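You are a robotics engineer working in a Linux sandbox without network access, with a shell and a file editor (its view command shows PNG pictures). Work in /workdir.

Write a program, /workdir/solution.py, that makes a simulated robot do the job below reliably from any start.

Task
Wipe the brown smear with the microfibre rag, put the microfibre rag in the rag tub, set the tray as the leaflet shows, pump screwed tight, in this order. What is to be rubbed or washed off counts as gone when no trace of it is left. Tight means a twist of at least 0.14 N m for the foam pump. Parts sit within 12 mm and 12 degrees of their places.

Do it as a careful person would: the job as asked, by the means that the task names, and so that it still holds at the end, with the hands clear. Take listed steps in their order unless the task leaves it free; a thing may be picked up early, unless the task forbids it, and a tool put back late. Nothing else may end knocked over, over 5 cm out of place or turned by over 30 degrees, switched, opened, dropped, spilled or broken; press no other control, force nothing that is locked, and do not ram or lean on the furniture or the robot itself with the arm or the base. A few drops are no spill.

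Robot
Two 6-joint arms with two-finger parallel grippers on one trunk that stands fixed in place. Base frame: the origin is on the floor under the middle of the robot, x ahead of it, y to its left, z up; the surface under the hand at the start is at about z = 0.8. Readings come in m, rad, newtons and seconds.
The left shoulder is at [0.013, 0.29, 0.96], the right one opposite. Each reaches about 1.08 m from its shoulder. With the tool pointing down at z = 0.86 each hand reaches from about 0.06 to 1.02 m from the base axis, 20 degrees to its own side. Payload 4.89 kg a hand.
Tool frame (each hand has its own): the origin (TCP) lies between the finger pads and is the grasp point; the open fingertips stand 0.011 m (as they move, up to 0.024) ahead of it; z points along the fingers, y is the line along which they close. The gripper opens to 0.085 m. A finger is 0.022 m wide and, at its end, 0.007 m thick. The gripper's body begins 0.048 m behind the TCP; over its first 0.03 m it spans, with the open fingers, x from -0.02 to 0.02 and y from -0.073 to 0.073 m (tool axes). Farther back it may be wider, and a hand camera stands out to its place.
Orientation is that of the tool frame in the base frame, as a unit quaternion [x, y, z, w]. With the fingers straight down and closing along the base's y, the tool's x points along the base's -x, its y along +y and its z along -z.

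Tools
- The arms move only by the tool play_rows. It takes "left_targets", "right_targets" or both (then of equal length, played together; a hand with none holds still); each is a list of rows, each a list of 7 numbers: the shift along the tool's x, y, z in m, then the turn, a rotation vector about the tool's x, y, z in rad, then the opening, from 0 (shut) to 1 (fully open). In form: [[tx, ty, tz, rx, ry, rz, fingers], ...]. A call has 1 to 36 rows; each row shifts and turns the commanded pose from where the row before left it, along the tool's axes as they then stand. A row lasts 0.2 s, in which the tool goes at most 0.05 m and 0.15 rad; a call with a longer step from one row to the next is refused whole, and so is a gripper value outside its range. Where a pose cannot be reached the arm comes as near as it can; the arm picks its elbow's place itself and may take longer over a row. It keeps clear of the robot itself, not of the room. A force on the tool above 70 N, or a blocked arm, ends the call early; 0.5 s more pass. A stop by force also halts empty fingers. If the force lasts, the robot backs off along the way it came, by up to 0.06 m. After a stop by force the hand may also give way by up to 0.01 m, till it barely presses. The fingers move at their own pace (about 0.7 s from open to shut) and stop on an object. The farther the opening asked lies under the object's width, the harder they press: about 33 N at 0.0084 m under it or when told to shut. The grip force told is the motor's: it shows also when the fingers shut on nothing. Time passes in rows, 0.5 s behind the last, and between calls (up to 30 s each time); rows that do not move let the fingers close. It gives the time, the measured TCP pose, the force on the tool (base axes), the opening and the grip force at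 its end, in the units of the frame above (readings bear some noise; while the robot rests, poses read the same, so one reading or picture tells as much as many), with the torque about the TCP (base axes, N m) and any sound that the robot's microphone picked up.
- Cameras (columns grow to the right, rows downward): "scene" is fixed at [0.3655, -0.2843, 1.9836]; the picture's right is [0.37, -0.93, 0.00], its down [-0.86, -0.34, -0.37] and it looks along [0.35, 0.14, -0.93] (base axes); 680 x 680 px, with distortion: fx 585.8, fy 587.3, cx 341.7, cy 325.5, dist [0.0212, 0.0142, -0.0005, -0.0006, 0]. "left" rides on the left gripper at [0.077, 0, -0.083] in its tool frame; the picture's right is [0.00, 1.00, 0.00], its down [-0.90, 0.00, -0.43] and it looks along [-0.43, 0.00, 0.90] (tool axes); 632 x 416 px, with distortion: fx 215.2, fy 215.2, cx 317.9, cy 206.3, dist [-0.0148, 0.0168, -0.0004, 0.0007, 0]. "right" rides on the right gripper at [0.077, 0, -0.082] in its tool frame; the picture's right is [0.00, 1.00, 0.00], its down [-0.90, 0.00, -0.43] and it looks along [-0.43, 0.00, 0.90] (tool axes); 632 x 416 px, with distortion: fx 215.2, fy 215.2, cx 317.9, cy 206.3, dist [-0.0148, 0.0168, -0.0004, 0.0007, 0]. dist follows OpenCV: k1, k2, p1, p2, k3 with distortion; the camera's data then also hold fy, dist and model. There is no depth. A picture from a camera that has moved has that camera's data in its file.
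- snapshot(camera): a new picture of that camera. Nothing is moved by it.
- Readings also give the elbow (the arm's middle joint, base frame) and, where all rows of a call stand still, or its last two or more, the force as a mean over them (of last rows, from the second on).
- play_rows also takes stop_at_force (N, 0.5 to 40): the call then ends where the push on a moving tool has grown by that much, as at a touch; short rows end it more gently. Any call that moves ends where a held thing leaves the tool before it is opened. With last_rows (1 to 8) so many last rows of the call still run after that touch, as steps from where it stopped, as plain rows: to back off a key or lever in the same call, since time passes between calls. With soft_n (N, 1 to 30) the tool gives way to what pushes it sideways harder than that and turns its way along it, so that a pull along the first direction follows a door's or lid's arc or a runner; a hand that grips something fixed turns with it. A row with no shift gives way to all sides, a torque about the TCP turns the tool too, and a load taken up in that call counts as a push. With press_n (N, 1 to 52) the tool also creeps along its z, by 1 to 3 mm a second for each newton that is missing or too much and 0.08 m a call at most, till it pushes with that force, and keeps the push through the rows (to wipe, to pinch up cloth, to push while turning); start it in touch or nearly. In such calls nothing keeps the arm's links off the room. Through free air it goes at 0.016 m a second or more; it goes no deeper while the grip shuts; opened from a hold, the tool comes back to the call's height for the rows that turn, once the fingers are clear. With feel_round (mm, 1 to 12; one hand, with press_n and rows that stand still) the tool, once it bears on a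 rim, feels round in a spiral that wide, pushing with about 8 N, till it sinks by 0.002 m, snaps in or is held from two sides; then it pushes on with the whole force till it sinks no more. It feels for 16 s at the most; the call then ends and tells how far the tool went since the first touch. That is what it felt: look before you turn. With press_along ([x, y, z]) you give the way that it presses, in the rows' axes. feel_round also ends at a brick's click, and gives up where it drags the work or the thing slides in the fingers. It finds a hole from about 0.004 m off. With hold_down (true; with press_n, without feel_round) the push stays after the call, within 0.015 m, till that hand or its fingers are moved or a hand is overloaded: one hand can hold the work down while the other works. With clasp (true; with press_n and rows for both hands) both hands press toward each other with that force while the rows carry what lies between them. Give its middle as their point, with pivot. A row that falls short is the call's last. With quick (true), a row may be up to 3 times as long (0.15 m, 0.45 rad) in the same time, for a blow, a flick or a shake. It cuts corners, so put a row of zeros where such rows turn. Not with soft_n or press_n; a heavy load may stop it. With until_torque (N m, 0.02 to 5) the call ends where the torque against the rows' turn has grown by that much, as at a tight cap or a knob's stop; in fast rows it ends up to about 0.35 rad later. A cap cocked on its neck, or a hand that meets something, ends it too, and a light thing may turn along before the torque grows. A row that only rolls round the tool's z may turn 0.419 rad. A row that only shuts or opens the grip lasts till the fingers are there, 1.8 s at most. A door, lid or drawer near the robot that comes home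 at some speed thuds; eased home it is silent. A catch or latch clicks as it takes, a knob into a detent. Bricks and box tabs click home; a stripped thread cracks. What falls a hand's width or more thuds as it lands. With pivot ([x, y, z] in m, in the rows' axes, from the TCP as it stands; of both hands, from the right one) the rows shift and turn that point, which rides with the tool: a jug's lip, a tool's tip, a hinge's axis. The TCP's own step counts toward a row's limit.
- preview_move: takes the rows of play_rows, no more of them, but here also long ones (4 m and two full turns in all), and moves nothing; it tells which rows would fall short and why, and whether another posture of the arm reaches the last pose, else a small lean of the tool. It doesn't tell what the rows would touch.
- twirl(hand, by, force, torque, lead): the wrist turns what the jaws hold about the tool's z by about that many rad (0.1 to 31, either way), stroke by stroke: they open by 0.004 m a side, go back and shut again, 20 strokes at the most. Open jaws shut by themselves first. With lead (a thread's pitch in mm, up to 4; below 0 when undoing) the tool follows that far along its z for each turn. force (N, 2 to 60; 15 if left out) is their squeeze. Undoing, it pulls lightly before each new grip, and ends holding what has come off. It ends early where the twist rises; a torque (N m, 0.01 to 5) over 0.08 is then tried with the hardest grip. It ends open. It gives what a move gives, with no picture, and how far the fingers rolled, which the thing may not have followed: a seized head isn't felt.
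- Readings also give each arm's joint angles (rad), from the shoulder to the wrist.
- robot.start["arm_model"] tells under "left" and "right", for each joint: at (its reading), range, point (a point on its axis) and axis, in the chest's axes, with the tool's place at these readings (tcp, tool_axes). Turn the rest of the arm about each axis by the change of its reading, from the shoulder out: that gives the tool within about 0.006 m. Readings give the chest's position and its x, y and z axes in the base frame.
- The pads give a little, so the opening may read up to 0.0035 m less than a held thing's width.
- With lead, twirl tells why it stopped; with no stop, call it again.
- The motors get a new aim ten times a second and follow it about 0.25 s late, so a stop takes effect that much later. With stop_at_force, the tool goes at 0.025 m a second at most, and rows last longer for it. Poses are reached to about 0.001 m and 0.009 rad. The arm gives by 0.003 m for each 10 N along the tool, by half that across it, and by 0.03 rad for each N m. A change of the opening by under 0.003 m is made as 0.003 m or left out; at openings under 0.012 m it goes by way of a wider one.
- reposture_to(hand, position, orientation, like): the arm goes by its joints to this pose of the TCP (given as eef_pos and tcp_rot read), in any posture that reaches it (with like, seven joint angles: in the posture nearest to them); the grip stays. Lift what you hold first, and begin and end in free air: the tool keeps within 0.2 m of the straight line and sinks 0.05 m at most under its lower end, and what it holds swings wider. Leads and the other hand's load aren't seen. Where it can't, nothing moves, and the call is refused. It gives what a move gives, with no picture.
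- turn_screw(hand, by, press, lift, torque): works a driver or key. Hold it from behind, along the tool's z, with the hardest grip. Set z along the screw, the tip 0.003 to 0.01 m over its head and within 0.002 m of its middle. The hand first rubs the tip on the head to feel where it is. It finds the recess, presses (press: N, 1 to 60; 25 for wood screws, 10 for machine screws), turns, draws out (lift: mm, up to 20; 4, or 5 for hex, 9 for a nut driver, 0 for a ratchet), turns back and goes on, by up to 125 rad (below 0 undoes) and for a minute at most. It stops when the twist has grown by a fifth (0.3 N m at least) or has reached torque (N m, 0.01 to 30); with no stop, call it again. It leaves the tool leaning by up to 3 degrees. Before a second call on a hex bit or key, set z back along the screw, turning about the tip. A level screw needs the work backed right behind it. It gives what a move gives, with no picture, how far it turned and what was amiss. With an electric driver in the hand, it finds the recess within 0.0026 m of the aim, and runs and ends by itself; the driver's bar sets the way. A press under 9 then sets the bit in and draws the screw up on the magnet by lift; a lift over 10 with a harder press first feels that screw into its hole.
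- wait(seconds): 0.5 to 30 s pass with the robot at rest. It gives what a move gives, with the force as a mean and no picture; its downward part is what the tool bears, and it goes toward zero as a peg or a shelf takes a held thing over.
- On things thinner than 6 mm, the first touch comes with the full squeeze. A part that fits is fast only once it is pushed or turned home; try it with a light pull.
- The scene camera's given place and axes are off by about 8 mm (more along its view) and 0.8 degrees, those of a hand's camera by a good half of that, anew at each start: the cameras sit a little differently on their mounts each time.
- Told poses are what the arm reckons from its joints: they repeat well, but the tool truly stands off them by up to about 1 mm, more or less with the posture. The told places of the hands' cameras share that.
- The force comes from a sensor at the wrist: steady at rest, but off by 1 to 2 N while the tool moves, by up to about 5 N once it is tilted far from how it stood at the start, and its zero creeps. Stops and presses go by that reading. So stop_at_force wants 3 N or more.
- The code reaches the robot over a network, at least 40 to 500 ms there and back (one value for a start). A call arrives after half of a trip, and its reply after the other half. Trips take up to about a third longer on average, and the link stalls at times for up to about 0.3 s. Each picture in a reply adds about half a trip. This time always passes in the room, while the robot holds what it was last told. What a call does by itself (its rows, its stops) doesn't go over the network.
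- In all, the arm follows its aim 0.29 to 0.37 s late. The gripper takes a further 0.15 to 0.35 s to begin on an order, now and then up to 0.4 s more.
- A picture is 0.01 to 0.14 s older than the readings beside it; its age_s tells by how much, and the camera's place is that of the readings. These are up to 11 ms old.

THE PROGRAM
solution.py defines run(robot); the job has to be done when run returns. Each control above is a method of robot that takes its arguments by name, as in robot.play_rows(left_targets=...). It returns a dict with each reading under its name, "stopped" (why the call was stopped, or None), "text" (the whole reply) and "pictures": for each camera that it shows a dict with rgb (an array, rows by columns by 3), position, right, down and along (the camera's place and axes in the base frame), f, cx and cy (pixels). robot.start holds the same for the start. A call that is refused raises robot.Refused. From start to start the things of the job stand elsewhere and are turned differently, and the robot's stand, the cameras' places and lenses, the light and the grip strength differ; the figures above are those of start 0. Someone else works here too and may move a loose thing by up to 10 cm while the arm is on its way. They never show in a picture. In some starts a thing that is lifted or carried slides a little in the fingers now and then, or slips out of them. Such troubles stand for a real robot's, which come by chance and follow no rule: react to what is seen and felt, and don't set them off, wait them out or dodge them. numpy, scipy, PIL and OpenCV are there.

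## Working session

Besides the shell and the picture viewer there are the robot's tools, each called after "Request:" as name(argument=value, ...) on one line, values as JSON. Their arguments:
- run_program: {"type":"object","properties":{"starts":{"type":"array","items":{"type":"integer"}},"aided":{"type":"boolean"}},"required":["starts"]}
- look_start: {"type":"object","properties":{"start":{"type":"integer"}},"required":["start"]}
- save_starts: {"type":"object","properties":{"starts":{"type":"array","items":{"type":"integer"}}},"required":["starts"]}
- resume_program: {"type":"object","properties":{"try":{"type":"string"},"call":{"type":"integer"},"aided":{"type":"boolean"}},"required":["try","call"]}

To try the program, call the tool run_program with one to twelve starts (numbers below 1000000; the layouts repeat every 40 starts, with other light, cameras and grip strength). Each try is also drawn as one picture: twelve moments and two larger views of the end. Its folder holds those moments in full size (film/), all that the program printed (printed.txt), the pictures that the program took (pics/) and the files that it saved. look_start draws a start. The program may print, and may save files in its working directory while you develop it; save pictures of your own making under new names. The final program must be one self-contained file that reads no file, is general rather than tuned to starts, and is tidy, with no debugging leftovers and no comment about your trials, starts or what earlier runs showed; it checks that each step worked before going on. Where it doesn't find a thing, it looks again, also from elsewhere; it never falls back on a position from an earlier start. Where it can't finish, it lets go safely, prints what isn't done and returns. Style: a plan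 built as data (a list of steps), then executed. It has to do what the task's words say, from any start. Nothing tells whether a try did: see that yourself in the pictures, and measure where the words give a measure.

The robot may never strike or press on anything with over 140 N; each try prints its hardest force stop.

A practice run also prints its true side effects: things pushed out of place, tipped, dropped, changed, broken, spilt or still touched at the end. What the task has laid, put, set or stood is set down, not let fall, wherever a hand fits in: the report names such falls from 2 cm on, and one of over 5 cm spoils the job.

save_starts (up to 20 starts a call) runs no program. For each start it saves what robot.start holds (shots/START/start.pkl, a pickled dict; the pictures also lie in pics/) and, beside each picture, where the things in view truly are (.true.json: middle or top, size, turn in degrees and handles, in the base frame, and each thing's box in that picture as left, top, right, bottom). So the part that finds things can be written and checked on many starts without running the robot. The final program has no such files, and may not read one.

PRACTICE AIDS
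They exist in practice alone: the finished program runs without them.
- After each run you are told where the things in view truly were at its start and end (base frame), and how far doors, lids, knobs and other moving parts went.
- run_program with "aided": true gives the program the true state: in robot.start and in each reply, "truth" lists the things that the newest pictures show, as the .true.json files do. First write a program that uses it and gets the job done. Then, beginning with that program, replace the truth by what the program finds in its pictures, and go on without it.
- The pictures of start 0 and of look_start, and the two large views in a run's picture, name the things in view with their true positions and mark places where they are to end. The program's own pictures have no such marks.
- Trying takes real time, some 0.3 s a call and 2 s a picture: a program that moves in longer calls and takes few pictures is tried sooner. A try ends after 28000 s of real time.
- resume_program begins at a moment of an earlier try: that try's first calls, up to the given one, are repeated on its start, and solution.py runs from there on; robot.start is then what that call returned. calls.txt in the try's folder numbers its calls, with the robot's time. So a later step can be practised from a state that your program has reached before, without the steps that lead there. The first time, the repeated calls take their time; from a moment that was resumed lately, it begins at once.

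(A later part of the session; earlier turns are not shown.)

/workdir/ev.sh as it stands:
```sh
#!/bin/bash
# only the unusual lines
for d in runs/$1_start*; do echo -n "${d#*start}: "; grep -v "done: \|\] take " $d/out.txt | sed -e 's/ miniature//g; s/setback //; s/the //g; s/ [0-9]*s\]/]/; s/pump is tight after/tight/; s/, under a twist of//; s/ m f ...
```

Request:
run_program(starts=[1024,1025,1028,1029,1030,1031,1032,1033], aided=true)

```text
start 1024: the program ran to its end; ended at 716 s after 330 calls; force stops 0; side effects: none; picture: runs/026_start1024/film.png
truly, at the start (base frame, m): microfibre rag middle [0.625, -0.185, 0.807], its own corners [[0.521, -0.142, 0.805], [0.518, -0.154, 0.808], [0.715, -0.13, 0.807], [0.719, -0.129, 0.805]], 53% lying open; brown smear middle [0.578, 0.085, 0.8], turned -90.0 degrees; tub top [0.688, 0.309, 0.804], turned -104.0 degrees; guest tray middle [0.629, -0.185, 0.812], turned -92.0 degrees; foam wash bottle middle [0.337, -0.519, 0.862], turned 162.0 degrees; miniature block middle [0.688, -0.69, 0.812], turned -142.0 degrees; body lotion miniature middle [0.625, -0.574, 0.841], turned -167.0 degrees; mouth rinse miniature middle [0.59, -0.44, 0.841], turned -90.0 degrees; face gel miniature middle [0.571, -0.511, 0.841], turned 62.0 degrees; tooth glass middle [0.696, 0.052, 0.843], turned -77.0 degrees; glass cover middle [0.767, 0.152, 0.808], turned -77.0 degrees; tooth glass middle [0.841, 0.073, 0.843], turned -1.0 degrees; glass cover middle [0.56, 0.13, 0.808], turned 172.0 degrees; china dish middle [0.437, -0.634, 0.808], turned -37.0 degrees; guest soap middle [0.905, -0.489, 0.811], turned -142.0 degrees; foam pump middle [0.744, -0.531, 0.811], turned -82.0 degrees
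truly, at the end (base frame, m): microfibre rag middle [0.682, 0.316, 0.816], its own corners [[0.683, 0.362, 0.805], [0.664, 0.362, 0.805], [0.735, 0.346, 0.805], [0.758, 0.313, 0.805]], 32% lying open; tub top [0.688, 0.309, 0.804], turned -104.0 degrees; guest tray middle [0.629, -0.185, 0.812], turned -92.0 degrees; foam wash bottle middle [0.713, -0.193, 0.866], turned -95.0 degrees; miniature block middle [0.551, -0.182, 0.816], turned -92.0 degrees; body lotion miniature middle [0.552, -0.142, 0.85], turned -90.0 degrees; mouth rinse miniature middle [0.551, -0.183, 0.85], turned -94.0 degrees; face gel miniature middle [0.549, -0.221, 0.85], turned -90.0 degrees; tooth glass middle [0.65, -0.096, 0.847], turned -82.0 degrees; glass cover middle [0.643, -0.275, 0.884], turned -111.0 degrees; tooth glass middle [0.643, -0.274, 0.847], turned -25.0 degrees; glass cover middle [0.65, -0.097, 0.884], turned 169.0 degrees; china dish middle [0.628, -0.184, 0.812], turned 87.0 degrees; guest soap middle [0.63, -0.183, 0.819], turned 87.0 degrees; foam pump middle [0.705, -0.193, 0.904], turned -94.0 degrees

start 1025: the program ran to its end; ended at 755 s after 362 calls; force stops 0; side effects: none; picture: runs/026_start1025/film.png
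truly, at the start (base frame, m): microfibre rag middle [0.757, -0.116, 0.807], its own corners [[0.65, -0.08, 0.805], [0.647, -0.093, 0.808], [0.843, -0.055, 0.807], [0.847, -0.053, 0.805]], 53% lying open; brown smear middle [0.678, 0.185, 0.8], turned -90.0 degrees; tub top [0.772, 0.395, 0.804], turned -99.0 degrees; guest tray middle [0.761, -0.116, 0.812], turned -88.0 degrees; foam wash bottle middle [1.04, -0.379, 0.862], turned 168.0 degrees; miniature block middle [0.973, -0.522, 0.812], turned -80.0 degrees; body lotion miniature middle [0.818, -0.472, 0.841], turned -5.0 degrees; mouth rinse miniature middle [0.594, -0.431, 0.841], turned 16.0 degrees; face gel miniature middle [0.686, -0.364, 0.841], turned 77.0 degrees; tooth glass middle [0.834, 0.211, 0.843], turned 171.0 degrees; glass cover middle [0.744, 0.212, 0.808], turned 93.0 degrees; tooth glass middle [0.898, 0.104, 0.843], turned -65.0 degrees; glass cover middle [0.7, 0.113, 0.808], turned -25.0 degrees; china dish middle [0.632, -0.648, 0.808], turned -67.0 degrees; guest soap middle [0.868, -0.542, 0.811], turned 159.0 degrees; foam pump middle [0.661, -0.531, 0.817], turned 20.0 degrees
truly, at the end (base frame, m): microfibre rag middle [0.77, 0.395, 0.817], its own corners [[0.715, 0.422, 0.805], [0.677, 0.381, 0.805], [0.803, 0.458, 0.807], [0.804, 0.457, 0.805]], 33% lying open; tub top [0.772, 0.395, 0.804], turned -99.0 degrees; guest tray middle [0.761, -0.115, 0.812], turned -88.0 degrees; foam wash bottle middle [0.846, -0.114, 0.866], turned -89.0 degrees; miniature block middle [0.682, -0.119, 0.816], turned -88.0 degrees; body lotion miniature middle [0.68, -0.079, 0.85], turned -88.0 degrees; mouth rinse miniature middle [0.681, -0.119, 0.85], turned -87.0 degrees; face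 gel miniature middle [0.683, -0.16, 0.85], turned -89.0 degrees; tooth glass middle [0.78, -0.204, 0.847], turned 136.0 degrees; glass cover middle [0.776, -0.025, 0.884], turned 133.0 degrees; tooth glass middle [0.776, -0.025, 0.847], turned -72.0 degrees; glass cover middle [0.78, -0.205, 0.884], turned -70.0 degrees; china dish middle [0.76, -0.116, 0.812], turned -88.0 degrees; guest soap middle [0.761, -0.116, 0.819], turned 92.0 degrees; foam pump middle [0.839, -0.114, 0.904], turned -89.0 degrees

start 1028: the program ran to its end; ended at 393 s after 113 calls; force stops 0; side effects: wt cloth is still touched; picture: runs/026_start1028/film.png
truly, at the start (base frame, m): microfibre rag middle [0.755, -0.213, 0.807], its own corners [[0.648, -0.179, 0.805], [0.645, -0.192, 0.808], [0.84, -0.152, 0.807], [0.844, -0.15, 0.805]], 53% lying open; brown smear middle [0.678, 0.085, 0.8], turned -90.0 degrees; tub top [0.73, 0.307, 0.804], turned -76.0 degrees; guest tray middle [0.759, -0.213, 0.812], turned -88.0 degrees; foam wash bottle middle [1.014, -0.535, 0.862], turned 68.0 degrees; miniature block middle [0.73, -0.432, 0.812], turned -175.0 degrees; body lotion miniature middle [0.653, -0.678, 0.841], turned -149.0 degrees; mouth rinse miniature middle [0.529, -0.386, 0.841], turned 103.0 degrees; face gel miniature middle [1.012, -0.465, 0.841], turned -115.0 degrees; tooth glass middle [0.679, 0.045, 0.843], turned -43.0 degrees; glass cover middle [0.778, 0.007, 0.808], turned -114.0 degrees; tooth glass middle [0.929, 0.127, 0.843], turned 3.0 degrees; glass cover middle [0.708, 0.149, 0.808], turned -127.0 degrees; china dish middle [0.528, -0.687, 0.808], turned 39.0 degrees; guest soap middle [0.839, -0.566, 0.811], turned -124.0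 degrees; foam pump middle [0.942, -0.568, 0.817], turned 176.0 degrees
truly, at the end (base frame, m): microfibre rag middle [0.742, 0.323, 0.936], its own corners [[0.72, 0.351, 0.87], [0.695, 0.343, 0.889], [0.726, 0.368, 0.931], [0.722, 0.358, 0.913]], 19% lying open; tub top [0.73, 0.307, 0.804], turned -76.0 degrees; guest tray middle [0.759, -0.213, 0.812], turned -88.0 degrees; foam wash bottle middle [1.014, -0.535, 0.862], turned 68.0 degrees; miniature block middle [0.73, -0.432, 0.812], turned -175.0 degrees; body lotion miniature middle [0.653, -0.678, 0.841], turned -149.0 degrees; mouth rinse miniature middle [0.529, -0.386, 0.841], turned 103.0 degrees; face gel miniature middle [1.012, -0.465, 0.841], turned -115.0 degrees; tooth glass middle [0.511, 0.077, 0.843], turned -31.0 degrees; glass cover middle [0.535, -0.066, 0.808], turned -94.0 degrees; tooth glass middle [0.929, 0.127, 0.843], turned 3.0 degrees; glass cover middle [0.535, 0.196, 0.808], turned -124.0 degrees; china dish middle [0.528, -0.687, 0.808], turned 39.0 degrees; guest soap middle [0.839, -0.566, 0.811], turned -124.0 degrees; foam pump middle [0.942, -0.568, 0.817], turned 176.0 degrees; rag tub middle [0.73, 0.307, 0.822], turned -76.0 degrees

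start 1029: the program ran to its end; ended at 754 s after 352 calls; force stops 0; side effects: none; picture: runs/026_start1029/film.png
truly, at the start (base frame, m): microfibre rag middle [0.712, -0.067, 0.807], its own corners [[0.607, -0.026, 0.805], [0.604, -0.038, 0.808], [0.801, -0.012, 0.807], [0.806, -0.01, 0.805]], 53% lying open; brown smear middle [0.628, 0.185, 0.8], turned -90.0 degrees; tub top [0.626, 0.303, 0.804], turned -83.0 degrees; guest tray middle [0.716, -0.068, 0.812], turned -92.0 degrees; foam wash bottle middle [0.814, -0.414, 0.862], turned 77.0 degrees; miniature block middle [0.474, -0.325, 0.812], turned -50.0 degrees; body lotion miniature middle [0.654, -0.495, 0.841], turned 95.0 degrees; mouth rinse miniature middle [1.005, -0.434, 0.841], turned -179.0 degrees; face gel miniature middle [0.591, -0.36, 0.841], turned -135.0 degrees; tooth glass middle [0.942, 0.176, 0.843], turned 122.0 degrees; glass cover middle [0.595, 0.152, 0.808], turned 171.0 degrees; tooth glass middle [0.842, 0.213, 0.843], turned -93.0 degrees; glass cover middle [0.692, 0.159, 0.808], turned 20.0 degrees; china dish middle [0.565, -0.575, 0.808], turned 95.0 degrees; guest soap middle [0.782, -0.586, 0.811], turned 46.0 degrees; foam pump middle [0.907, -0.519, 0.811], turned 167.0 degrees
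truly, at the end (base frame, m): microfibre rag middle [0.636, 0.321, 0.816], its own corners [[0.634, 0.376, 0.805], [0.612, 0.366, 0.805], [0.687, 0.374, 0.805], [0.677, 0.348, 0.807]], 35% lying open; tub top [0.628, 0.313, 0.804], turned -84.0 degrees; guest tray middle [0.716, -0.068, 0.812], turned -92.0 degrees; foam wash bottle middle [0.801, -0.074, 0.866], turned -94.0 degrees; miniature block middle [0.637, -0.064, 0.816], turned -92.0 degrees; body lotion miniature middle [0.639, -0.024, 0.85], turned -92.0 degrees; mouth rinse miniature middle [0.638, -0.063, 0.85], turned -91.0 degrees; face gel miniature middle [0.636, -0.104, 0.85], turned -91.0 degrees; tooth glass middle [0.737, 0.02, 0.847], turned 47.0 degrees; glass cover middle [0.737, 0.02, 0.884], turned 138.0 degrees; tooth glass middle [0.731, -0.159, 0.847], turned -111.0 degrees; glass cover middle [0.73, -0.159, 0.884], turned -16.0 degrees; china dish middle [0.715, -0.068, 0.812], turned 88.0 degrees; guest soap middle [0.715, -0.067, 0.819], turned 90.0 degrees; foam pump middle [0.793, -0.073, 0.904], turned -93.0 degrees; rag tub middle [0.628, 0.313, 0.822], turned -84.0 degrees

start 1030: the program ran to its end; ended at 788 s after 347 calls; force stops 0; side effects: none; picture: runs/026_start1030/film.png
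truly, at the start (base frame, m): microfibre rag middle [0.712, -0.081, 0.807], its own corners [[0.607, -0.041, 0.805], [0.604, -0.053, 0.808], [0.801, -0.025, 0.807], [0.805, -0.023, 0.805]], 54% lying open; brown smear middle [0.628, 0.185, 0.8], turned -90.0 degrees; tub top [0.61, 0.399, 0.804], turned -96.0 degrees; guest tray middle [0.716, -0.081, 0.812], turned -91.0 degrees; foam wash bottle middle [0.763, -0.595, 0.862], turned 85.0 degrees; miniature block middle [0.693, -0.361, 0.812], turned 57.0 degrees; body lotion miniature middle [0.738, -0.499, 0.841], turned 123.0 degrees; mouth rinse miniature middle [0.618, -0.502, 0.841], turned -143.0 degrees; face gel miniature middle [0.866, -0.515, 0.841], turned -11.0 degrees; tooth glass middle [0.556, 0.215, 0.843], turned -170.0 degrees; glass cover middle [0.649, 0.152, 0.808], turned -136.0 degrees; tooth glass middle [0.921, 0.139, 0.843], turned 141.0 degrees; glass cover middle [0.817, 0.283, 0.808], turned -167.0 degrees; china dish middle [0.613, -0.581, 0.808], turned 99.0 degrees; guest soap middle [0.94, -0.431, 0.811], turned 21.0 degrees; foam pump middle [0.521, -0.459, 0.811], turned -26.0 degrees
truly, at the end (base frame, m): microfibre rag middle [0.614, 0.388, 0.816], its own corners [[0.618, 0.342, 0.805], [0.629, 0.339, 0.805], [0.556, 0.363, 0.805], [0.576, 0.362, 0.805]], 28% lying open; tub top [0.61, 0.399, 0.804], turned -96.0 degrees; guest tray middle [0.716, -0.081, 0.812], turned -91.0 degrees; foam wash bottle middle [0.802, -0.083, 0.866], turned -95.0 degrees; miniature block middle [0.639, -0.081, 0.816], turned 89.0 degrees; body lotion miniature middle [0.64, -0.042, 0.85], turned -89.0 degrees; mouth rinse miniature middle [0.64, -0.082, 0.85], turned -90.0 degrees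; face gel miniature middle [0.639, -0.12, 0.85], turned -90.0 degrees; tooth glass middle [0.736, 0.008, 0.847], turned -155.0 degrees; glass cover middle [0.732, -0.171, 0.884], turned -168.0 degrees; tooth glass middle [0.732, -0.17, 0.847], turned 117.0 degrees; glass cover middle [0.736, 0.009, 0.884], turned 178.0 degrees; china dish middle [0.715, -0.081, 0.812], turned 91.0 degrees; guest soap middle [0.714, -0.081, 0.819], turned -89.0 degrees; foam pump middle [0.794, -0.083, 0.904], turned -92.0 degrees; rag tub middle [0.61, 0.399, 0.822], turned -96.0 degrees

start 1031: the program ran to its end; ended at 863 s after 383 calls; force stops 0; side effects: none; picture: runs/026_start1031/film.png
truly, at the start (base frame, m): microfibre rag middle [0.667, -0.04, 0.807], its own corners [[0.56, -0.006, 0.805], [0.558, -0.018, 0.808], [0.753, 0.022, 0.807], [0.757, 0.024, 0.805]], 54% lying open; brown smear middle [0.578, 0.235, 0.8], turned -90.0 degrees; tub top [0.598, 0.465, 0.804], turned -106.0 degrees; guest tray middle [0.671, -0.04, 0.812], turned -88.0 degrees; foam wash bottle middle [0.691, -0.302, 0.862], turned -3.0 degrees; miniature block middle [0.454, -0.273, 0.812], turned 35.0 degrees; body lotion miniature middle [0.952, -0.364, 0.841], turned -46.0 degrees; mouth rinse miniature middle [0.583, -0.467, 0.841], turned -145.0 degrees; face gel miniature middle [0.601, -0.366, 0.841], turned -96.0 degrees; tooth glass middle [0.603, 0.178, 0.843], turned 105.0 degrees; glass cover middle [0.489, 0.259, 0.808], turned 44.0 degrees; tooth glass middle [0.882, 0.189, 0.843], turned -103.0 degrees; glass cover middle [0.722, 0.275, 0.808], turned 170.0 degrees; china dish middle [0.775, -0.376, 0.808], turned 175.0 degrees; guest soap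 middle [0.785, -0.534, 0.811], turned -12.0 degrees; foam pump middle [0.585, -0.382, 0.817], turned -63.0 degrees
truly, at the end (base frame, m): microfibre rag middle [0.592, 0.463, 0.817], its own corners [[0.572, 0.414, 0.805], [0.598, 0.413, 0.805], [0.519, 0.446, 0.805], [0.54, 0.459, 0.807]], 32% lying open; tub top [0.598, 0.465, 0.804], turned -106.0 degrees; guest tray middle [0.671, -0.04, 0.812], turned -88.0 degrees; foam wash bottle middle [0.757, -0.036, 0.866], turned -88.0 degrees; miniature block middle [0.592, -0.043, 0.816], turned 92.0 degrees; body lotion miniature middle [0.591, -0.003, 0.85], turned -88.0 degrees; mouth rinse miniature middle [0.592, -0.043, 0.85], turned -87.0 degrees; face gel miniature middle [0.594, -0.082, 0.85], turned -89.0 degrees; tooth glass middle [0.686, 0.05, 0.847], turned 80.0 degrees; glass cover middle [0.686, 0.05, 0.884], turned 17.0 degrees; tooth glass middle [0.694, -0.128, 0.847], turned -130.0 degrees; glass cover middle [0.694, -0.128, 0.884], turned 122.0 degrees; china dish middle [0.671, -0.04, 0.812], turned 92.0 degrees; guest soap middle [0.671, -0.04, 0.819], turned 92.0 degrees; foam pump middle [0.749, -0.037, 0.904], turned -87.0 degrees

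start 1032: the program ran to its end; ended at 820 s after 364 calls; force stops 0; side effects: none; picture: runs/026_start1032/film.png
truly, at the start (base frame, m): microfibre rag middle [0.779, -0.037, 0.807], its own corners [[0.672, -0.003, 0.805], [0.669, -0.016, 0.808], [0.864, 0.024, 0.807], [0.868, 0.026, 0.805]], 53% lying open; brown smear middle [0.728, 0.235, 0.8], turned -90.0 degrees; tub top [0.761, 0.469, 0.804], turned -57.0 degrees; guest tray middle [0.783, -0.037, 0.812], turned -88.0 degrees; foam wash bottle middle [0.791, -0.355, 0.862], turned 15.0 degrees; miniature block middle [0.855, -0.431, 0.812], turned -3.0 degrees; body lotion miniature middle [0.661, -0.259, 0.841], turned -4.0 degrees; mouth rinse miniature middle [1.007, -0.462, 0.841], turned 20.0 degrees; face gel miniature middle [0.602, -0.296, 0.841], turned -45.0 degrees; tooth glass middle [0.71, 0.212, 0.843], turned 71.0 degrees; glass cover middle [0.83, 0.237, 0.808], turned 100.0 degrees; tooth glass middle [0.923, 0.301, 0.843], turned -90.0 degrees; glass cover middle [1.013, 0.295, 0.808], turned -167.0 degrees; china dish middle [0.675, -0.523, 0.808], turned -115.0 degrees; guest soap middle [0.997, -0.351, 0.811], turned -3.0 degrees; foam pump middle [0.869, -0.328, 0.817], turned 37.0 degrees
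truly, at the end (base frame, m): microfibre rag middle [0.766, 0.467, 0.817], its own corners [[0.706, 0.451, 0.806], [0.715, 0.438, 0.813], [0.8, 0.549, 0.806], [0.789, 0.523, 0.808]], 30% lying open; guest tray middle [0.783, -0.037, 0.812], turned -88.0 degrees; foam wash bottle middle [0.868, -0.034, 0.866], turned -89.0 degrees; miniature block middle [0.705, -0.042, 0.816], turned 93.0 degrees; body lotion miniature middle [0.703, -0.002, 0.85], turned -88.0 degrees; mouth rinse miniature middle [0.704, -0.042, 0.85], turned -87.0 degrees; face gel miniature middle [0.707, -0.082, 0.85], turned -88.0 degrees; tooth glass middle [0.799, 0.052, 0.847], turned 59.0 degrees; glass cover middle [0.805, -0.125, 0.884], turned 60.0 degrees; tooth glass middle [0.805, -0.125, 0.847], turned -115.0 degrees; glass cover middle [0.799, 0.052, 0.884], turned 178.0 degrees; china dish middle [0.783, -0.037, 0.812], turned -87.0 degrees; guest soap middle [0.783, -0.038, 0.819], turned 92.0 degrees; foam pump middle [0.86, -0.034, 0.904], turned -89.0 degrees

start 1033: the program ran to its end; ended at 832 s after 341 calls; force stops 0; side effects: none; picture: runs/026_start1033/film.png
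truly, at the start (base frame, m): microfibre rag middle [0.724, -0.216, 0.807], its own corners [[0.619, -0.177, 0.805], [0.615, -0.189, 0.808], [0.812, -0.159, 0.807], [0.816, -0.158, 0.805]], 53% lying open; brown smear middle [0.678, 0.085, 0.8], turned -90.0 degrees; tub top [0.831, 0.294, 0.804], turned -91.0 degrees; guest tray middle [0.728, -0.216, 0.812], turned -91.0 degrees; foam wash bottle middle [0.934, -0.593, 0.862], turned -60.0 degrees; miniature block middle [0.456, -0.409, 0.812], turned -27.0 degrees; body lotion miniature middle [0.641, -0.654, 0.841], turned -40.0 degrees; mouth rinse miniature middle [0.797, -0.452, 0.841], turned 100.0 degrees; face gel miniature middle [0.558, -0.462, 0.841], turned -75.0 degrees; tooth glass middle [0.817, 0.15, 0.843], turned 157.0 degrees; glass cover middle [0.662, 0.12, 0.808], turned 148.0 degrees; tooth glass middle [1.018, 0.142, 0.843], turned 37.0 degrees; glass cover middle [0.751, 0.066, 0.808], turned 87.0 degrees; china dish middle [0.734, -0.505, 0.808], turned 84.0 degrees; guest soap middle [0.866, -0.704, 0.811], turned -33.0 degrees; foam pump middle [0.745, -0.726, 0.811], turned -5.0 degrees
truly, at the end (base frame, m): microfibre rag middle [0.828, 0.293, 0.819], its own corners [[0.774, 0.309, 0.806], [0.774, 0.285, 0.809], [0.849, 0.355, 0.807], [0.836, 0.357, 0.805]], 23% lying open; tub top [0.831, 0.294, 0.804], turned -91.0 degrees; guest tray middle [0.728, -0.216, 0.812], turned -91.0 degrees; foam wash bottle middle [0.813, -0.219, 0.866], turned -92.0 degrees; miniature block middle [0.649, -0.216, 0.816], turned -91.0 degrees; body lotion miniature middle [0.649, -0.176, 0.85], turned -90.0 degrees; mouth rinse miniature middle [0.649, -0.216, 0.85], turned -92.0 degrees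; face gel miniature middle [0.648, -0.256, 0.85], turned -91.0 degrees; tooth glass middle [0.744, -0.306, 0.847], turned 122.0 degrees; glass cover middle [0.748, -0.128, 0.884], turned 105.0 degrees; tooth glass middle [0.747, -0.127, 0.847], turned 5.0 degrees; glass cover middle [0.743, -0.306, 0.884], turned 87.0 degrees; china dish middle [0.727, -0.216, 0.812], turned 89.0 degrees; guest soap middle [0.727, -0.216, 0.819], turned -92.0 degrees; foam pump middle [0.805, -0.219, 0.904], turned -86.0 degrees
```

```bash
cd /workdir && ./ev.sh 026 | head -80; tail -40 runs/026_start1028/out.txt; ls runs/026_start1028 | head -30; wc -l src/*
```

```text
1024: [169] tight 9.5 rad 0.54 N m;[330] real 922 cpu 91;

1025: [31] (clear smear): right cover was not gripped: fingers stand 0.0540 m apart;[32] right cover is 0.099;[178] tight 9.5 rad 0.39 N m;[362] real 964 cpu 90;

1028: [83] (wipe smear): no camera can be brought there;[93] (wipe smear): no camera can be brought there;[103] (wipe smear): no camera can be brought there;[113] (wipe smear): no camera can be brought there;[113] NOT DONE ['wipe smear'] real 927 cpu 48;

1029: [190] tight 9.5 rad 0.36 N m;[352] real 931 cpu 85;

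1030: [169] tight 9.5 rad 0.42 N m;[195] STOPPED stopped in row 7 (right hand): held thing left tool; commanded pose is now measured one;[195] (put soap in its place): soap has slipped out of fingers;[197] soap is 0.064;[347] real 928 cpu 83;

1031: [201] tight 9.4 rad 0.39 N m;[383] real 1006 cpu 94;

1032: [172] tight 9.4 rad 0.50 N m;[364] real 1010 cpu 94;

1033: [180] tight 9.4 rad 0.28 N m;[341] real 962 cpu 79;

[23 52s] done: find the things
[25 85s] take left glass right cost 0.10 w 0.05 tilt 0 roll -1.4 to None
[39 110s] take right cover right cost 0.19 w 0.058 tilt 0 roll -1.3 to None
[53 134s] take left cover right cost 0.17 w 0.058 tilt 0 roll -1.7 to None
[67 157s] done: clear the smear
[83 228s] setback (wipe the smear): no camera can be brought there
[93 282s] setback (wipe the smear): no camera can be brought there
[103 338s] setback (wipe the smear): no camera can be brought there
[113 393s] setback (wipe the smear): no camera can be brought there
[113 393s] NOT DONE ['wipe the smear'] real 927 cpu 48
calls.txt
film
film.png
log.pkl
out.txt
pics
printed.txt
solution.py
    92 src/a_geometry.py
   194 src/b_models.py
   155 src/c_views.py
   289 src/d_fitting.py
   141 src/e_arms.py
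   285 src/f_scene.py
   327 src/g_planning.py
   261 src/h_skills.py
   434 src/i_job.py
  2178 total
```

```bash
cd /workdir && cat src/i_job.py
```

```text
# ------------------------------------------------------------------ the job

KINDS = {"tray": "tray", "leaflet": "leaflet", "tub": "tub", "stand": "stand", "bottle": "bottle",
         "block": "block", "dish": "dish", "soap": "soap", "pump": "pump",
         "orange miniature": "orange", "blue miniature": "blue", "pink miniature": "pink",
         "right glass": "glass", "left glass": "glass", "right cover": "cover", "left cover": "cover"}

# Each part's place: on what, where on it, and how deep within it.
SEATS = {
    "bottle": ("tray", shift(*BOTTLE_MARK, TRAY_FLOOR), 0.0),
    "pump": ("bottle", shift(z=0.021), 0.104),
    "dish": ("tray", shift(z=TRAY_FLOOR), 0.0),
    "soap": ("dish", shift(z=DISH_FLOOR), 0.012),
    "right glass": ("tray", shift(GLASS_MARK[0], -GLASS_MARK[1], TRAY_FLOOR), 0.0),
    "left glass": ("tray", shift(*GLASS_MARK, TRAY_FLOOR), 0.0),
    "right cover": ("right glass", shift(z=0.071), 0.014),
    "left cover": ("left glass", shift(z=0.071), 0.014),
    "block": ("tray", shift(*BLOCK_MARK, TRAY_FLOOR), 0.0),
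    "orange miniature": ("block", shift(0, HOLE_PITCH, HOLE_FLOOR), 0.019),
    "blue miniature": ("block", shift(0, 0, HOLE_FLOOR), 0.019),
    "pink miniature": ("block", shift(0, -HOLE_PITCH, HOLE_FLOOR), 0.019),
}
LOOSE_PARTS = [name for name in SEATS if name != "pump"]

# Views of the whole counter (hand, x, y, yaw, pitch), and of the tray (hand, yaw, pitch).
OVERVIEW = [("left", .45, .25, 0, .07), ("right", .48, -.45, 0, .07), ("right", .89, -.58, 0, .45),
            ("right", .85, -.25, -.17, .42), ("left", .87, .28, .09, .45), ("left", .83, .05, .17, .42)]
TRAY_VIEWS = [("left", 1.22, .15), ("left", -1.4, .32), ("right", -1.22, .15), ("right", 1.4, .32)]

RAG_PAINTS, RAG_OPENING, RAG_ROOM = ("rag", "purple", "leaf"), 0.06, 0.025
PINCH_HEIGHT, RAG_CARRIED = COUNTER + 0.03, COUNTER + 0.17
LANE, WIPING_PUSH = 0.025, 8.0
SCREWING_PUSH, TIGHT, ROLL_RANGE = 10.0, 0.25, 2.8
THREAD_PITCH, THREAD_TURN = 0.004, 3 * np.pi


def raised(points, height):
    points = np.asarray(points)
    return np.concatenate([points, np.full(points.shape[:-1] + (1,), height)], -1)


class Job(Worker):
    """The steps of the job. Each can be tried again after a setback, and ends only when seen to be done."""

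    def __init__(self, robot):
        super().__init__(robot, KINDS)
        self.rag, self.screwed = None, 0.0
        self.dragged = {"tray": np.zeros(3), "tub": np.zeros(3)}

    def survey(self):
        """Calibrate the cameras on the tray, and find the counter's edges, the things, the smear and the rag."""
        scene, tray, views = self.scene, self.scene["tray"], []

        def gaze(hand, tool):
            if len(views) > 1:
                self.make_way_for(hand)
            self.travel(hand, tool)
            views.append(self.arms.view(hand))

        for hand, x, y, yaw, pitch in OVERVIEW:
            self.arms.opening[hand] = FULL_OPENING
            gaze(hand, gazing((x, y, COUNTER), yaw, pitch, 0.43))
        scene.measure_counter(views)
        scene.locate(tray, views)
        if tray.pose is None:
            raise Setback("the tray is not to be seen")
        scene.locate(scene["leaflet"], views)
        for hand, yaw, pitch in TRAY_VIEWS:
            leans = np.linspace(0, 0.6, 7)
            tools = pose(tray.middle) @ spin("y", -leans) @ gazing((0, 0, 0), yaw, pitch, 0.32)
            gaze(hand, tools[np.argmin(2 * leans + strain(hand, tools))])
        close = views[len(OVERVIEW):]
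        tray.move_to(calibrate(views, marks_aligned(close, tray.pose)))
        scene.measure_counter(views[:len(OVERVIEW)])
        for thing in list(scene.things.values())[1:]:
            scene.locate(thing, views)
        scene.locate_smear(views)
        self.rag = scene.patch_of(close, RAG_PAINTS, COUNTER + 0.012, but=[tray])
        if not len(scene.smear) or not len(self.rag):
            raise Setback("the smear or the rag is not to be seen")
        views.clear()
        for thing in scene.things.values():
            if thing.lost:
                self.find(thing)

    def gap_to_smear(self, thing, poses):
        """How near a thing in these poses comes to the smear, seen from above."""
        points = apply(inverse(poses), raised(self.scene.smear[::3], COUNTER + 0.01))
        gaps = np.min([part.distance(points.reshape(-1, 3)) for part in thing.model.solids], axis=0)
        return gaps.reshape(points.shape[:-1]).min(-1)

    def clear_smear(self):
        """Move aside what stands on the smear, or so near that the rag would sweep it along."""
        scene = self.scene
        for _ in range(12):
            loose = [thing for thing in scene.known() if thing.kind in GRASPS
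                     and self.gap_to_smear(thing, thing.pose) < RAG_SWEEP]
            if loose:
                thing = max(loose, key=lambda thing: thing.model.height)
                self.bring(thing, self.aside(thing, 2))
                continue
            scene.locate_smear([self.inspect(raised(scene.smear.mean(0), COUNTER))])
            covering = [scene[name] for name in self.dragged if self.gap_to_smear(scene[name], scene[name].pose) < 0.012]
            if covering:
                self.dragged[covering[0].name] += self.drag(covering[0], self.way_off_smear(covering[0]))
            elif all(self.gap_to_smear(thing, thing.pose) >= RAG_SWEEP for thing in scene.known() if thing.kind in GRASPS):
                return
        raise Setback("the smear cannot be got clear")

    def way_off_smear(self, thing):
        """The short pull that takes the tray or the tub farthest from the smear without meeting anything."""
        ways = 0.04 * SPOKES[::5 if thing.name == "tray" else 45] @ thing.pose[:3, :3].T
        moved = pose(ways) @ thing.pose
        shells = apply(moved, thing.model.corners)
        free = self.scene.gaps(shells, 0.0, [thing])[:, 1:].min(-1) > 0.005
        return ways[np.argmax(free + self.gap_to_smear(thing, moved))]

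    def see_rag(self, view):
        self.rag = self.scene.patch_of([view], RAG_PAINTS, COUNTER + 0.015, but=[self.scene["tray"], self.scene["tub"]])
        return len(self.rag) > 300

    def find_rag(self):
        for spot in [raised(self.rag.mean(0), COUNTER)] * bool(len(self.rag)) + [self.scene["tray"].middle] + SWEEP[::-1]:
            if self.see_rag(self.inspect(spot, distance=0.38)):
                return
        raise Setback("the rag is nowhere to be seen")

    def plan_pinch(self):
        """The hand, and the tool's pose, for pinching the rag across its middle and taking it to the tub."""
        middle = self.rag.mean(0)
        along = heading(np.linalg.svd(self.rag - middle, full_matrices=False)[2][0])
        inner = self.rag[np.argsort(norm(self.rag - middle))[[0, 20, 50, 90, 140, 200]]]
        options = []
        for hand in HANDS:
            onward = self.planner.stance(hand, [raised(self.scene["tub"].middle[:2], PINCH_HEIGHT + 0.02)], 0.03)[0]
            for point in raised(inner, PINCH_HEIGHT):
                cost, turn = self.planner.stance(hand, [point], RAG_OPENING, along + ENDS)
                options.append((cost + onward + 20 * norm(point[:2] - middle), hand, pose(point) @ turn))
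        cost, hand, tool = min(options, key=lambda option: option[0])
        if np.isinf(cost):
            raise Setback("the rag is out of reach")
        return hand, tool

    def take_rag(self):
        """Pinch the rag up from wherever it lies."""
        for _ in range(5):
            if self.has_rag:
                return
            if len(self.rag) <= 300:
                self.find_rag()
            hand, tool = self.plan_pinch()
            middle = self.rag.mean(0)
            self.make_way_for(hand)
            self.arms.opening[hand] = RAG_OPENING
            self.travel(hand, shift(z=0.15) @ tool)
            if not self.see_rag(self.look(hand)) or norm(self.rag.mean(0) - middle) > 0.02:
                continue
            self.go(hand, shift(z=0.025) @ tool, pace=0.025)
            self.go(hand, shift(z=-0.025) @ tool, pace=0.004, stop_at_force=TOUCH)
            self.arms.set_fingers(hand, 0.0, rows=9, press_n=5, press_along=(-tool[2, :3]).tolist())
            self.hand, self.has_rag, self.rag = hand, True, self.rag[:1]
            self.go(hand, shift(z=RAG_CARRIED - PINCH_HEIGHT) @ tool, pace=0.025)
        raise Setback("the rag could not be taken")

    def lanes(self, stain):
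        """The ends of strokes that cover a stain and keep clear of the things round it."""
        grid = GRID.reshape(-1, 2)
        grid = grid[norm(grid - stain.mean(0)) < 0.2]
        grid = grid[cdist(grid, stain[::3]).min(1) < 0.02]
        grid = grid[self.scene.gaps(raised(grid, COUNTER + 0.015)[:, None], 0.0)[:, 1:].min(-1) > RAG_ROOM]
        low, high = stain[:, 0].min(), stain[:, 0].max()
        count = int((high - low) / LANE) + 1
        lanes = [grid[np.abs(grid[:, 0] - low - (k + 0.5) / count * (high - low)) < GRID_STEP] for k in range(count)]
        return [lane[[lane[:, 1].argmin(), lane[:, 1].argmax()]] for lane in lanes if len(lane)]

    def rub(self, stain):
        """Press the rag on the counter and go to and fro over a stain, lane by lane and back again."""
        hand, lanes = self.hand, self.lanes(stain)
        if not lanes:
            raise Setback("the rag cannot be brought to what is left of the smear")
        points = np.concatenate([stain.mean(0)[None]] + [lane[[0, 1, 0]] for lane in lanes + lanes[::-1]] + [stain.mean(0)[None]])
        cost, turn = self.planner.stance(hand, raised(np.concatenate(lanes), PINCH_HEIGHT), 0.01)
        if np.isinf(cost):
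            raise Setback("the smear is out of reach")
        start = pose(raised(points[0], PINCH_HEIGHT)) @ turn
        self.make_way_for(hand)
        self.travel(hand, shift(z=RAG_CARRIED - PINCH_HEIGHT) @ start)
        self.go(hand, shift(z=0.025) @ start, pace=0.025)
        self.go(hand, shift(z=-0.02) @ start, pace=0.004, stop_at_force=TOUCH)
        strokes = pose(raised(points[1:], self.arms.tool(hand)[2, 3])) @ turn
        stopped = self.go(hand, *strokes, pace=0.02, press_n=WIPING_PUSH, press_along=(-turn[2, :3]).tolist())
        self.go(hand, shift(z=RAG_CARRIED - PINCH_HEIGHT) @ self.arms.tool(hand), pace=0.025)
        if stopped:
            raise Setback(f"the wiping was cut short: {stopped}")

    def over_tub(self):
        """Bring the rag over the middle of the tub, along its length. Gives the pose for letting go."""
        tub = self.scene["tub"]
        point = raised(tub.middle[:2], PINCH_HEIGHT + 0.02)
        yaws = heading(tub.pose[:3, 0]) + np.add.outer(ENDS, [-0.3, 0, 0.3]).ravel()
        cost, turn = self.planner.stance(self.hand, [point], 0.05, yaws)
        if np.isinf(cost):
            raise Setback("the tub is out of reach")
        self.make_way_for(self.hand)
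        self.travel(self.hand, pose(raised(point[:2], RAG_CARRIED + 0.01)) @ turn)
        return pose(point) @ turn

    def wipe_smear(self):
        """Rub till the other hand's camera finds no trace."""
        stain = self.scene.smear
        for _ in range(2):
            self.take_rag()
            self.rub(stain)
            self.over_tub()
            stain = self.scene.traces(self.inspect(raised(self.scene.smear.mean(0), COUNTER), pitch=0.3))
            if not len(stain):
                self.scene.smear = stain
                return
        raise Setback("traces of the smear are left")

    def stow_rag(self):
        """Lower the rag into the tub and see that it lies within the rim."""
        tub = self.scene["tub"]
        for _ in range(4):
            self.take_rag()
            tool, aimed = self.over_tub(), tub.middle
            if not self.scene.track(tub, self.look(self.hand)):
                self.find(tub)
            if norm(tub.middle - aimed) > 0.01:
                continue
            self.go(self.hand, shift(z=0.03) @ tool, pace=0.015)
            self.go(self.hand, tool, pace=0.005, stop_at_force=TOUCH)
            self.has_rag = False
            self.arms.set_fingers(self.hand, 0.05)
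            self.go(self.hand, shift(z=0.12) @ tool, pace=0.015)
            view = self.inspect(tub.middle, pitch=0.0)
            if self.scene.track(tub, view) and self.see_rag(view):
                offsets = np.abs(apply(inverse(tub.pose), raised(self.rag, COUNTER)))[:, :2]
                if np.mean((offsets < tub.model.corners.max(0)[:2]).all(1)) > 0.9:
                    return
        raise Setback("the rag does not lie in the tub")

    def put_back(self, name):
        """Draw the tray or the tub back if it had to make way for the wiping."""
        for _ in range(3):
            if norm(self.dragged[name]) < 0.02:
                return
            self.dragged[name] += self.drag(self.scene[name], -self.dragged[name])
        raise Setback(f"the {name} is not back in its place")

    def goal_of(self, name):
        support, place, sink = SEATS[name]
        places = place @ spin("z", ANY_SIDE) if name == "pump" else self.scene[name].model.alike(place)
        return Goal(places, self.scene[support], sink)

    def seat(self, name, goal=None):
        """Bring a part to its place, after what it rests on."""
        thing, goal = self.scene[name], goal or self.goal_of(name)
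        if goal.support.name in SEATS and name != "pump":
            self.seat(goal.support.name)
        self.bring(thing, goal)
        if thing.model.symmetry == 2 and (inverse(goal.poses[0]) @ thing.pose)[0, 0] < 0:
            thing.pose = thing.pose @ spin("z", np.pi)

    def stand_bottle(self):
        """Stand the bottle on its mark or, if the hands could not screw the pump on there, nearer on the tray."""
        tray = self.scene["tray"]
        places = shift(BOTTLE_MARK[0] - np.array([0, 0.04, 0.08, 0.12]), 0, TRAY_FLOOR)
        costs = [self.planner.steadying(tray.pose @ place)[0] + 3 * bool(k) + 0.3 * k for k, place in enumerate(places)]
        self.seat("bottle", Goal(places[[np.argmin(costs)]], tray))

    def insert_pump(self):
        """Take a close look at how the pump lies, and at its stand if that is near, and put it in the bottle."""
        pump, stand = self.scene["pump"], self.scene["stand"]
        self.stand_bottle()
        self.screwed, views = 0.0, self.find(pump)
        if norm(stand.middle - pump.middle) < 0.13:
            self.scene.locate(stand, views)
        self.seat("pump")

    def screw_pump(self):
        """One hand steadies the bottle; the other turns the collar, stroke by stroke, till it is tight."""
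        bottle, pump = self.scene["bottle"], self.scene["pump"]
        if not self.goal_of("pump").met_by(pump) or not bottle.upright:
            self.insert_pump()
        cost, hand, tool = self.planner.steadying(bottle.pose)
        if np.isinf(cost):
            raise Setback("the two hands cannot get at the bottle")
        driver, aimed = other(hand), bottle.pose
        self.travel(driver, PARKED[driver])
        self.arms.opening[hand] = opening = self.planner.opening(hand, tool, 0.054)
        self.travel(hand, tool @ shift(z=-STAND_OFF))
        if not self.scene.track(bottle, self.look(hand)) or norm((bottle.pose - aimed)[:3, 3]) > 0.008:
            raise Setback("the bottle is not where it was")
        self.close_on(hand, bottle, pose((bottle.pose - aimed)[:3, 3]) @ tool, 0.054, STEADYING.squeeze)
        try:
            self.tighten(driver)
        finally:
            self.withdraw(hand, opening)
            self.travel(hand, PARKED[hand])

    def collar_grip(self, hand, sense):
        """The grip on the collar, with the nozzle clear of the fingers, that leaves most room to turn; and that room."""
        bottle, pump = self.scene["bottle"], self.scene["pump"]
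        foot = raised(bottle.pose[:2, 3], pump.pose[2, 3])
        tools = pose(foot) @ spin("z", heading(pump.pose[:3, 0]) + ENDS) @ COLLAR_GRIP
        rooms = ROLL_RANGE - sense * Posture(hand, tools).roll
        best = np.argmax(rooms * (rooms < 2 * ROLL_RANGE))
        return tools[best], rooms[best]

    def stroke(self, hand, angle, screwing):
        """Grip the collar, turn it by up to an angle and let go. Gives the turn made and the twist at its end.

        When `screwing`, the hand follows the thread and stops at a good twist. Else it holds the pump clear of it.
        """
        arms, pump = self.arms, self.scene["pump"]
        tool, room = self.collar_grip(hand, np.sign(angle))
        self.travel(hand, tool @ shift(z=-STAND_OFF))
        self.close_on(hand, pump, tool, COLLAR_WIDTH, GRASPS["pump"].squeeze)
        start, idle = arms.tool(hand), arms.torque(hand)[2]
        angle = np.clip(angle, -room, room)
        angles = np.r_[0, 0, 0, np.linspace(0, angle, int(abs(angle) / ROW_TURN) + 2)]
        if screwing:
            stopped = arms.follow(hand, spin("z", angles) @ shift(z=angles * THREAD_PITCH / (2 * np.pi)),
                                  press_n=SCREWING_PUSH, until_torque=TIGHT)
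            for _ in range(12 * bool(stopped)):
                arms.follow(hand, spin("z", np.array([0, 0.02, 0.02, 0.02])))
                if arms.torque(hand)[2] - idle > TIGHT:
                    break
        else:
            arms.follow(hand, shift(z=np.r_[0, np.full(len(angles) - 2, -0.007), 0]) @ spin("z", np.r_[angles[1:], angle]))
        twist = arms.torque(hand)[2] - idle
        turned = Posture(hand, arms.tool(hand)).roll - Posture(hand, start).roll
        pump.move_to(arms.tool(hand) @ inverse(start) @ pump.pose)
        self.withdraw(hand, COLLAR_OPENING)
        return turned, twist

    def aim_nozzle(self, hand):
        """Turn the loose pump so that the thread will leave its nozzle at the front."""
        bottle, pump = self.scene["bottle"], self.scene["pump"]
        for _ in range(4):
            self.travel(hand, self.collar_grip(hand, 1)[0] @ shift(z=-STAND_OFF))
            pump.votes = 0.1 * pump.votes
            if not self.scene.track(pump, self.look(hand)):
                raise Setback("the pump is not in the bottle")
            amiss = wrap(heading(pump.pose[:3, 0]) - heading(bottle.pose[:3, 0]) - THREAD_TURN)
            if self.screwed or abs(amiss) < 0.045:
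                return
            self.stroke(hand, amiss, screwing=False)

    def tighten(self, hand):
        """Screw the pump home. If it binds early, undo it and begin again."""
        self.arms.opening[hand] = COLLAR_OPENING
        self.aim_nozzle(hand)
        for _ in range(10):
            turned, twist = self.stroke(hand, THREAD_TURN, screwing=True)
            self.screwed += turned
            if twist > TIGHT and self.screwed > THREAD_TURN - 1.0:
                print(f"the pump is tight after {self.screwed:.1f} rad, under a twist of {twist:.2f} N m")
                return
            if twist > TIGHT:
                while self.screwed > 0.1:
                    self.screwed += min(self.stroke(hand, -self.screwed, screwing=True)[0], -0.1)
                self.screwed = 0.0
                raise Setback("the pump has bound before it was home")
        raise Setback("the pump does not get tight")

    def check_tray(self):
        """Look at the finished tray from two sides, and mend what is amiss."""
        for side in (np.pi - 0.9, np.pi + 0.9):
            view = self.inspect(self.scene["tray"].middle, side, 0.45, 0.33)
            for name in ("tray", *SEATS):
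                if self.scene.agreement(self.scene[name], view)[1] > 0.4:
                    self.scene.track(self.scene[name], view)
        for name in LOOSE_PARTS:
            self.seat(name)

    def let_go(self):
        """Set down whatever is held, on the free counter or else where it was taken from."""
        if self.held:
            try:
                self.put(self.aside(self.held, 4))
            except Setback:
                if self.held:
                    self.put(Goal(self.origin[None]))

    def park(self):
        self.let_go()
        if self.has_rag:
            self.stow_rag()
        for hand in sorted(HANDS, key=lambda hand: self.arms.tool(hand)[2, 3]):
            self.travel(hand, PARKED[hand])


Step = namedtuple("Step", "purpose action arguments", defaults=[()])
PLAN = [
    Step("find the things", Job.survey),
    Step("clear the smear", Job.clear_smear),
    Step("wipe the smear", Job.wipe_smear),
    Step("put the rag in the tub", Job.stow_rag),
    Step("leave the tub in its place", Job.put_back, ("tub",)),
    Step("leave the tray in its place", Job.put_back, ("tray",)),
    Step("stand the bottle on the tray", Job.stand_bottle),
    Step("put the pump in the bottle", Job.insert_pump),
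    Step("screw the pump tight", Job.screw_pump),
    *(Step(f"put the {name} in its place", Job.seat, (name,)) for name in LOOSE_PARTS),
    Step("check the tray", Job.check_tray),
    Step("clear the hands", Job.park),
]
TRIES = 4


def carry_out(job, step):
    """Try a step till it is done. Says whether it is."""
    for _ in range(TRIES):
        try:
            job.let_go()
            step.action(job, *step.arguments)
            print(f"done: {step.purpose}")
            return True
        except (Setback, job.arms.robot.Refused) as setback:
            print(f"setback ({step.purpose}): {setback}")
    return False


def run(robot):
    job, undone = Job(robot), []
    for step in PLAN:
        if (PLAN[0] in undone and step is not PLAN[-1]) or not carry_out(job, step):
            undone.append(step)
    for step in undone:
        print(f"NOT DONE: {step.purpose}")
```

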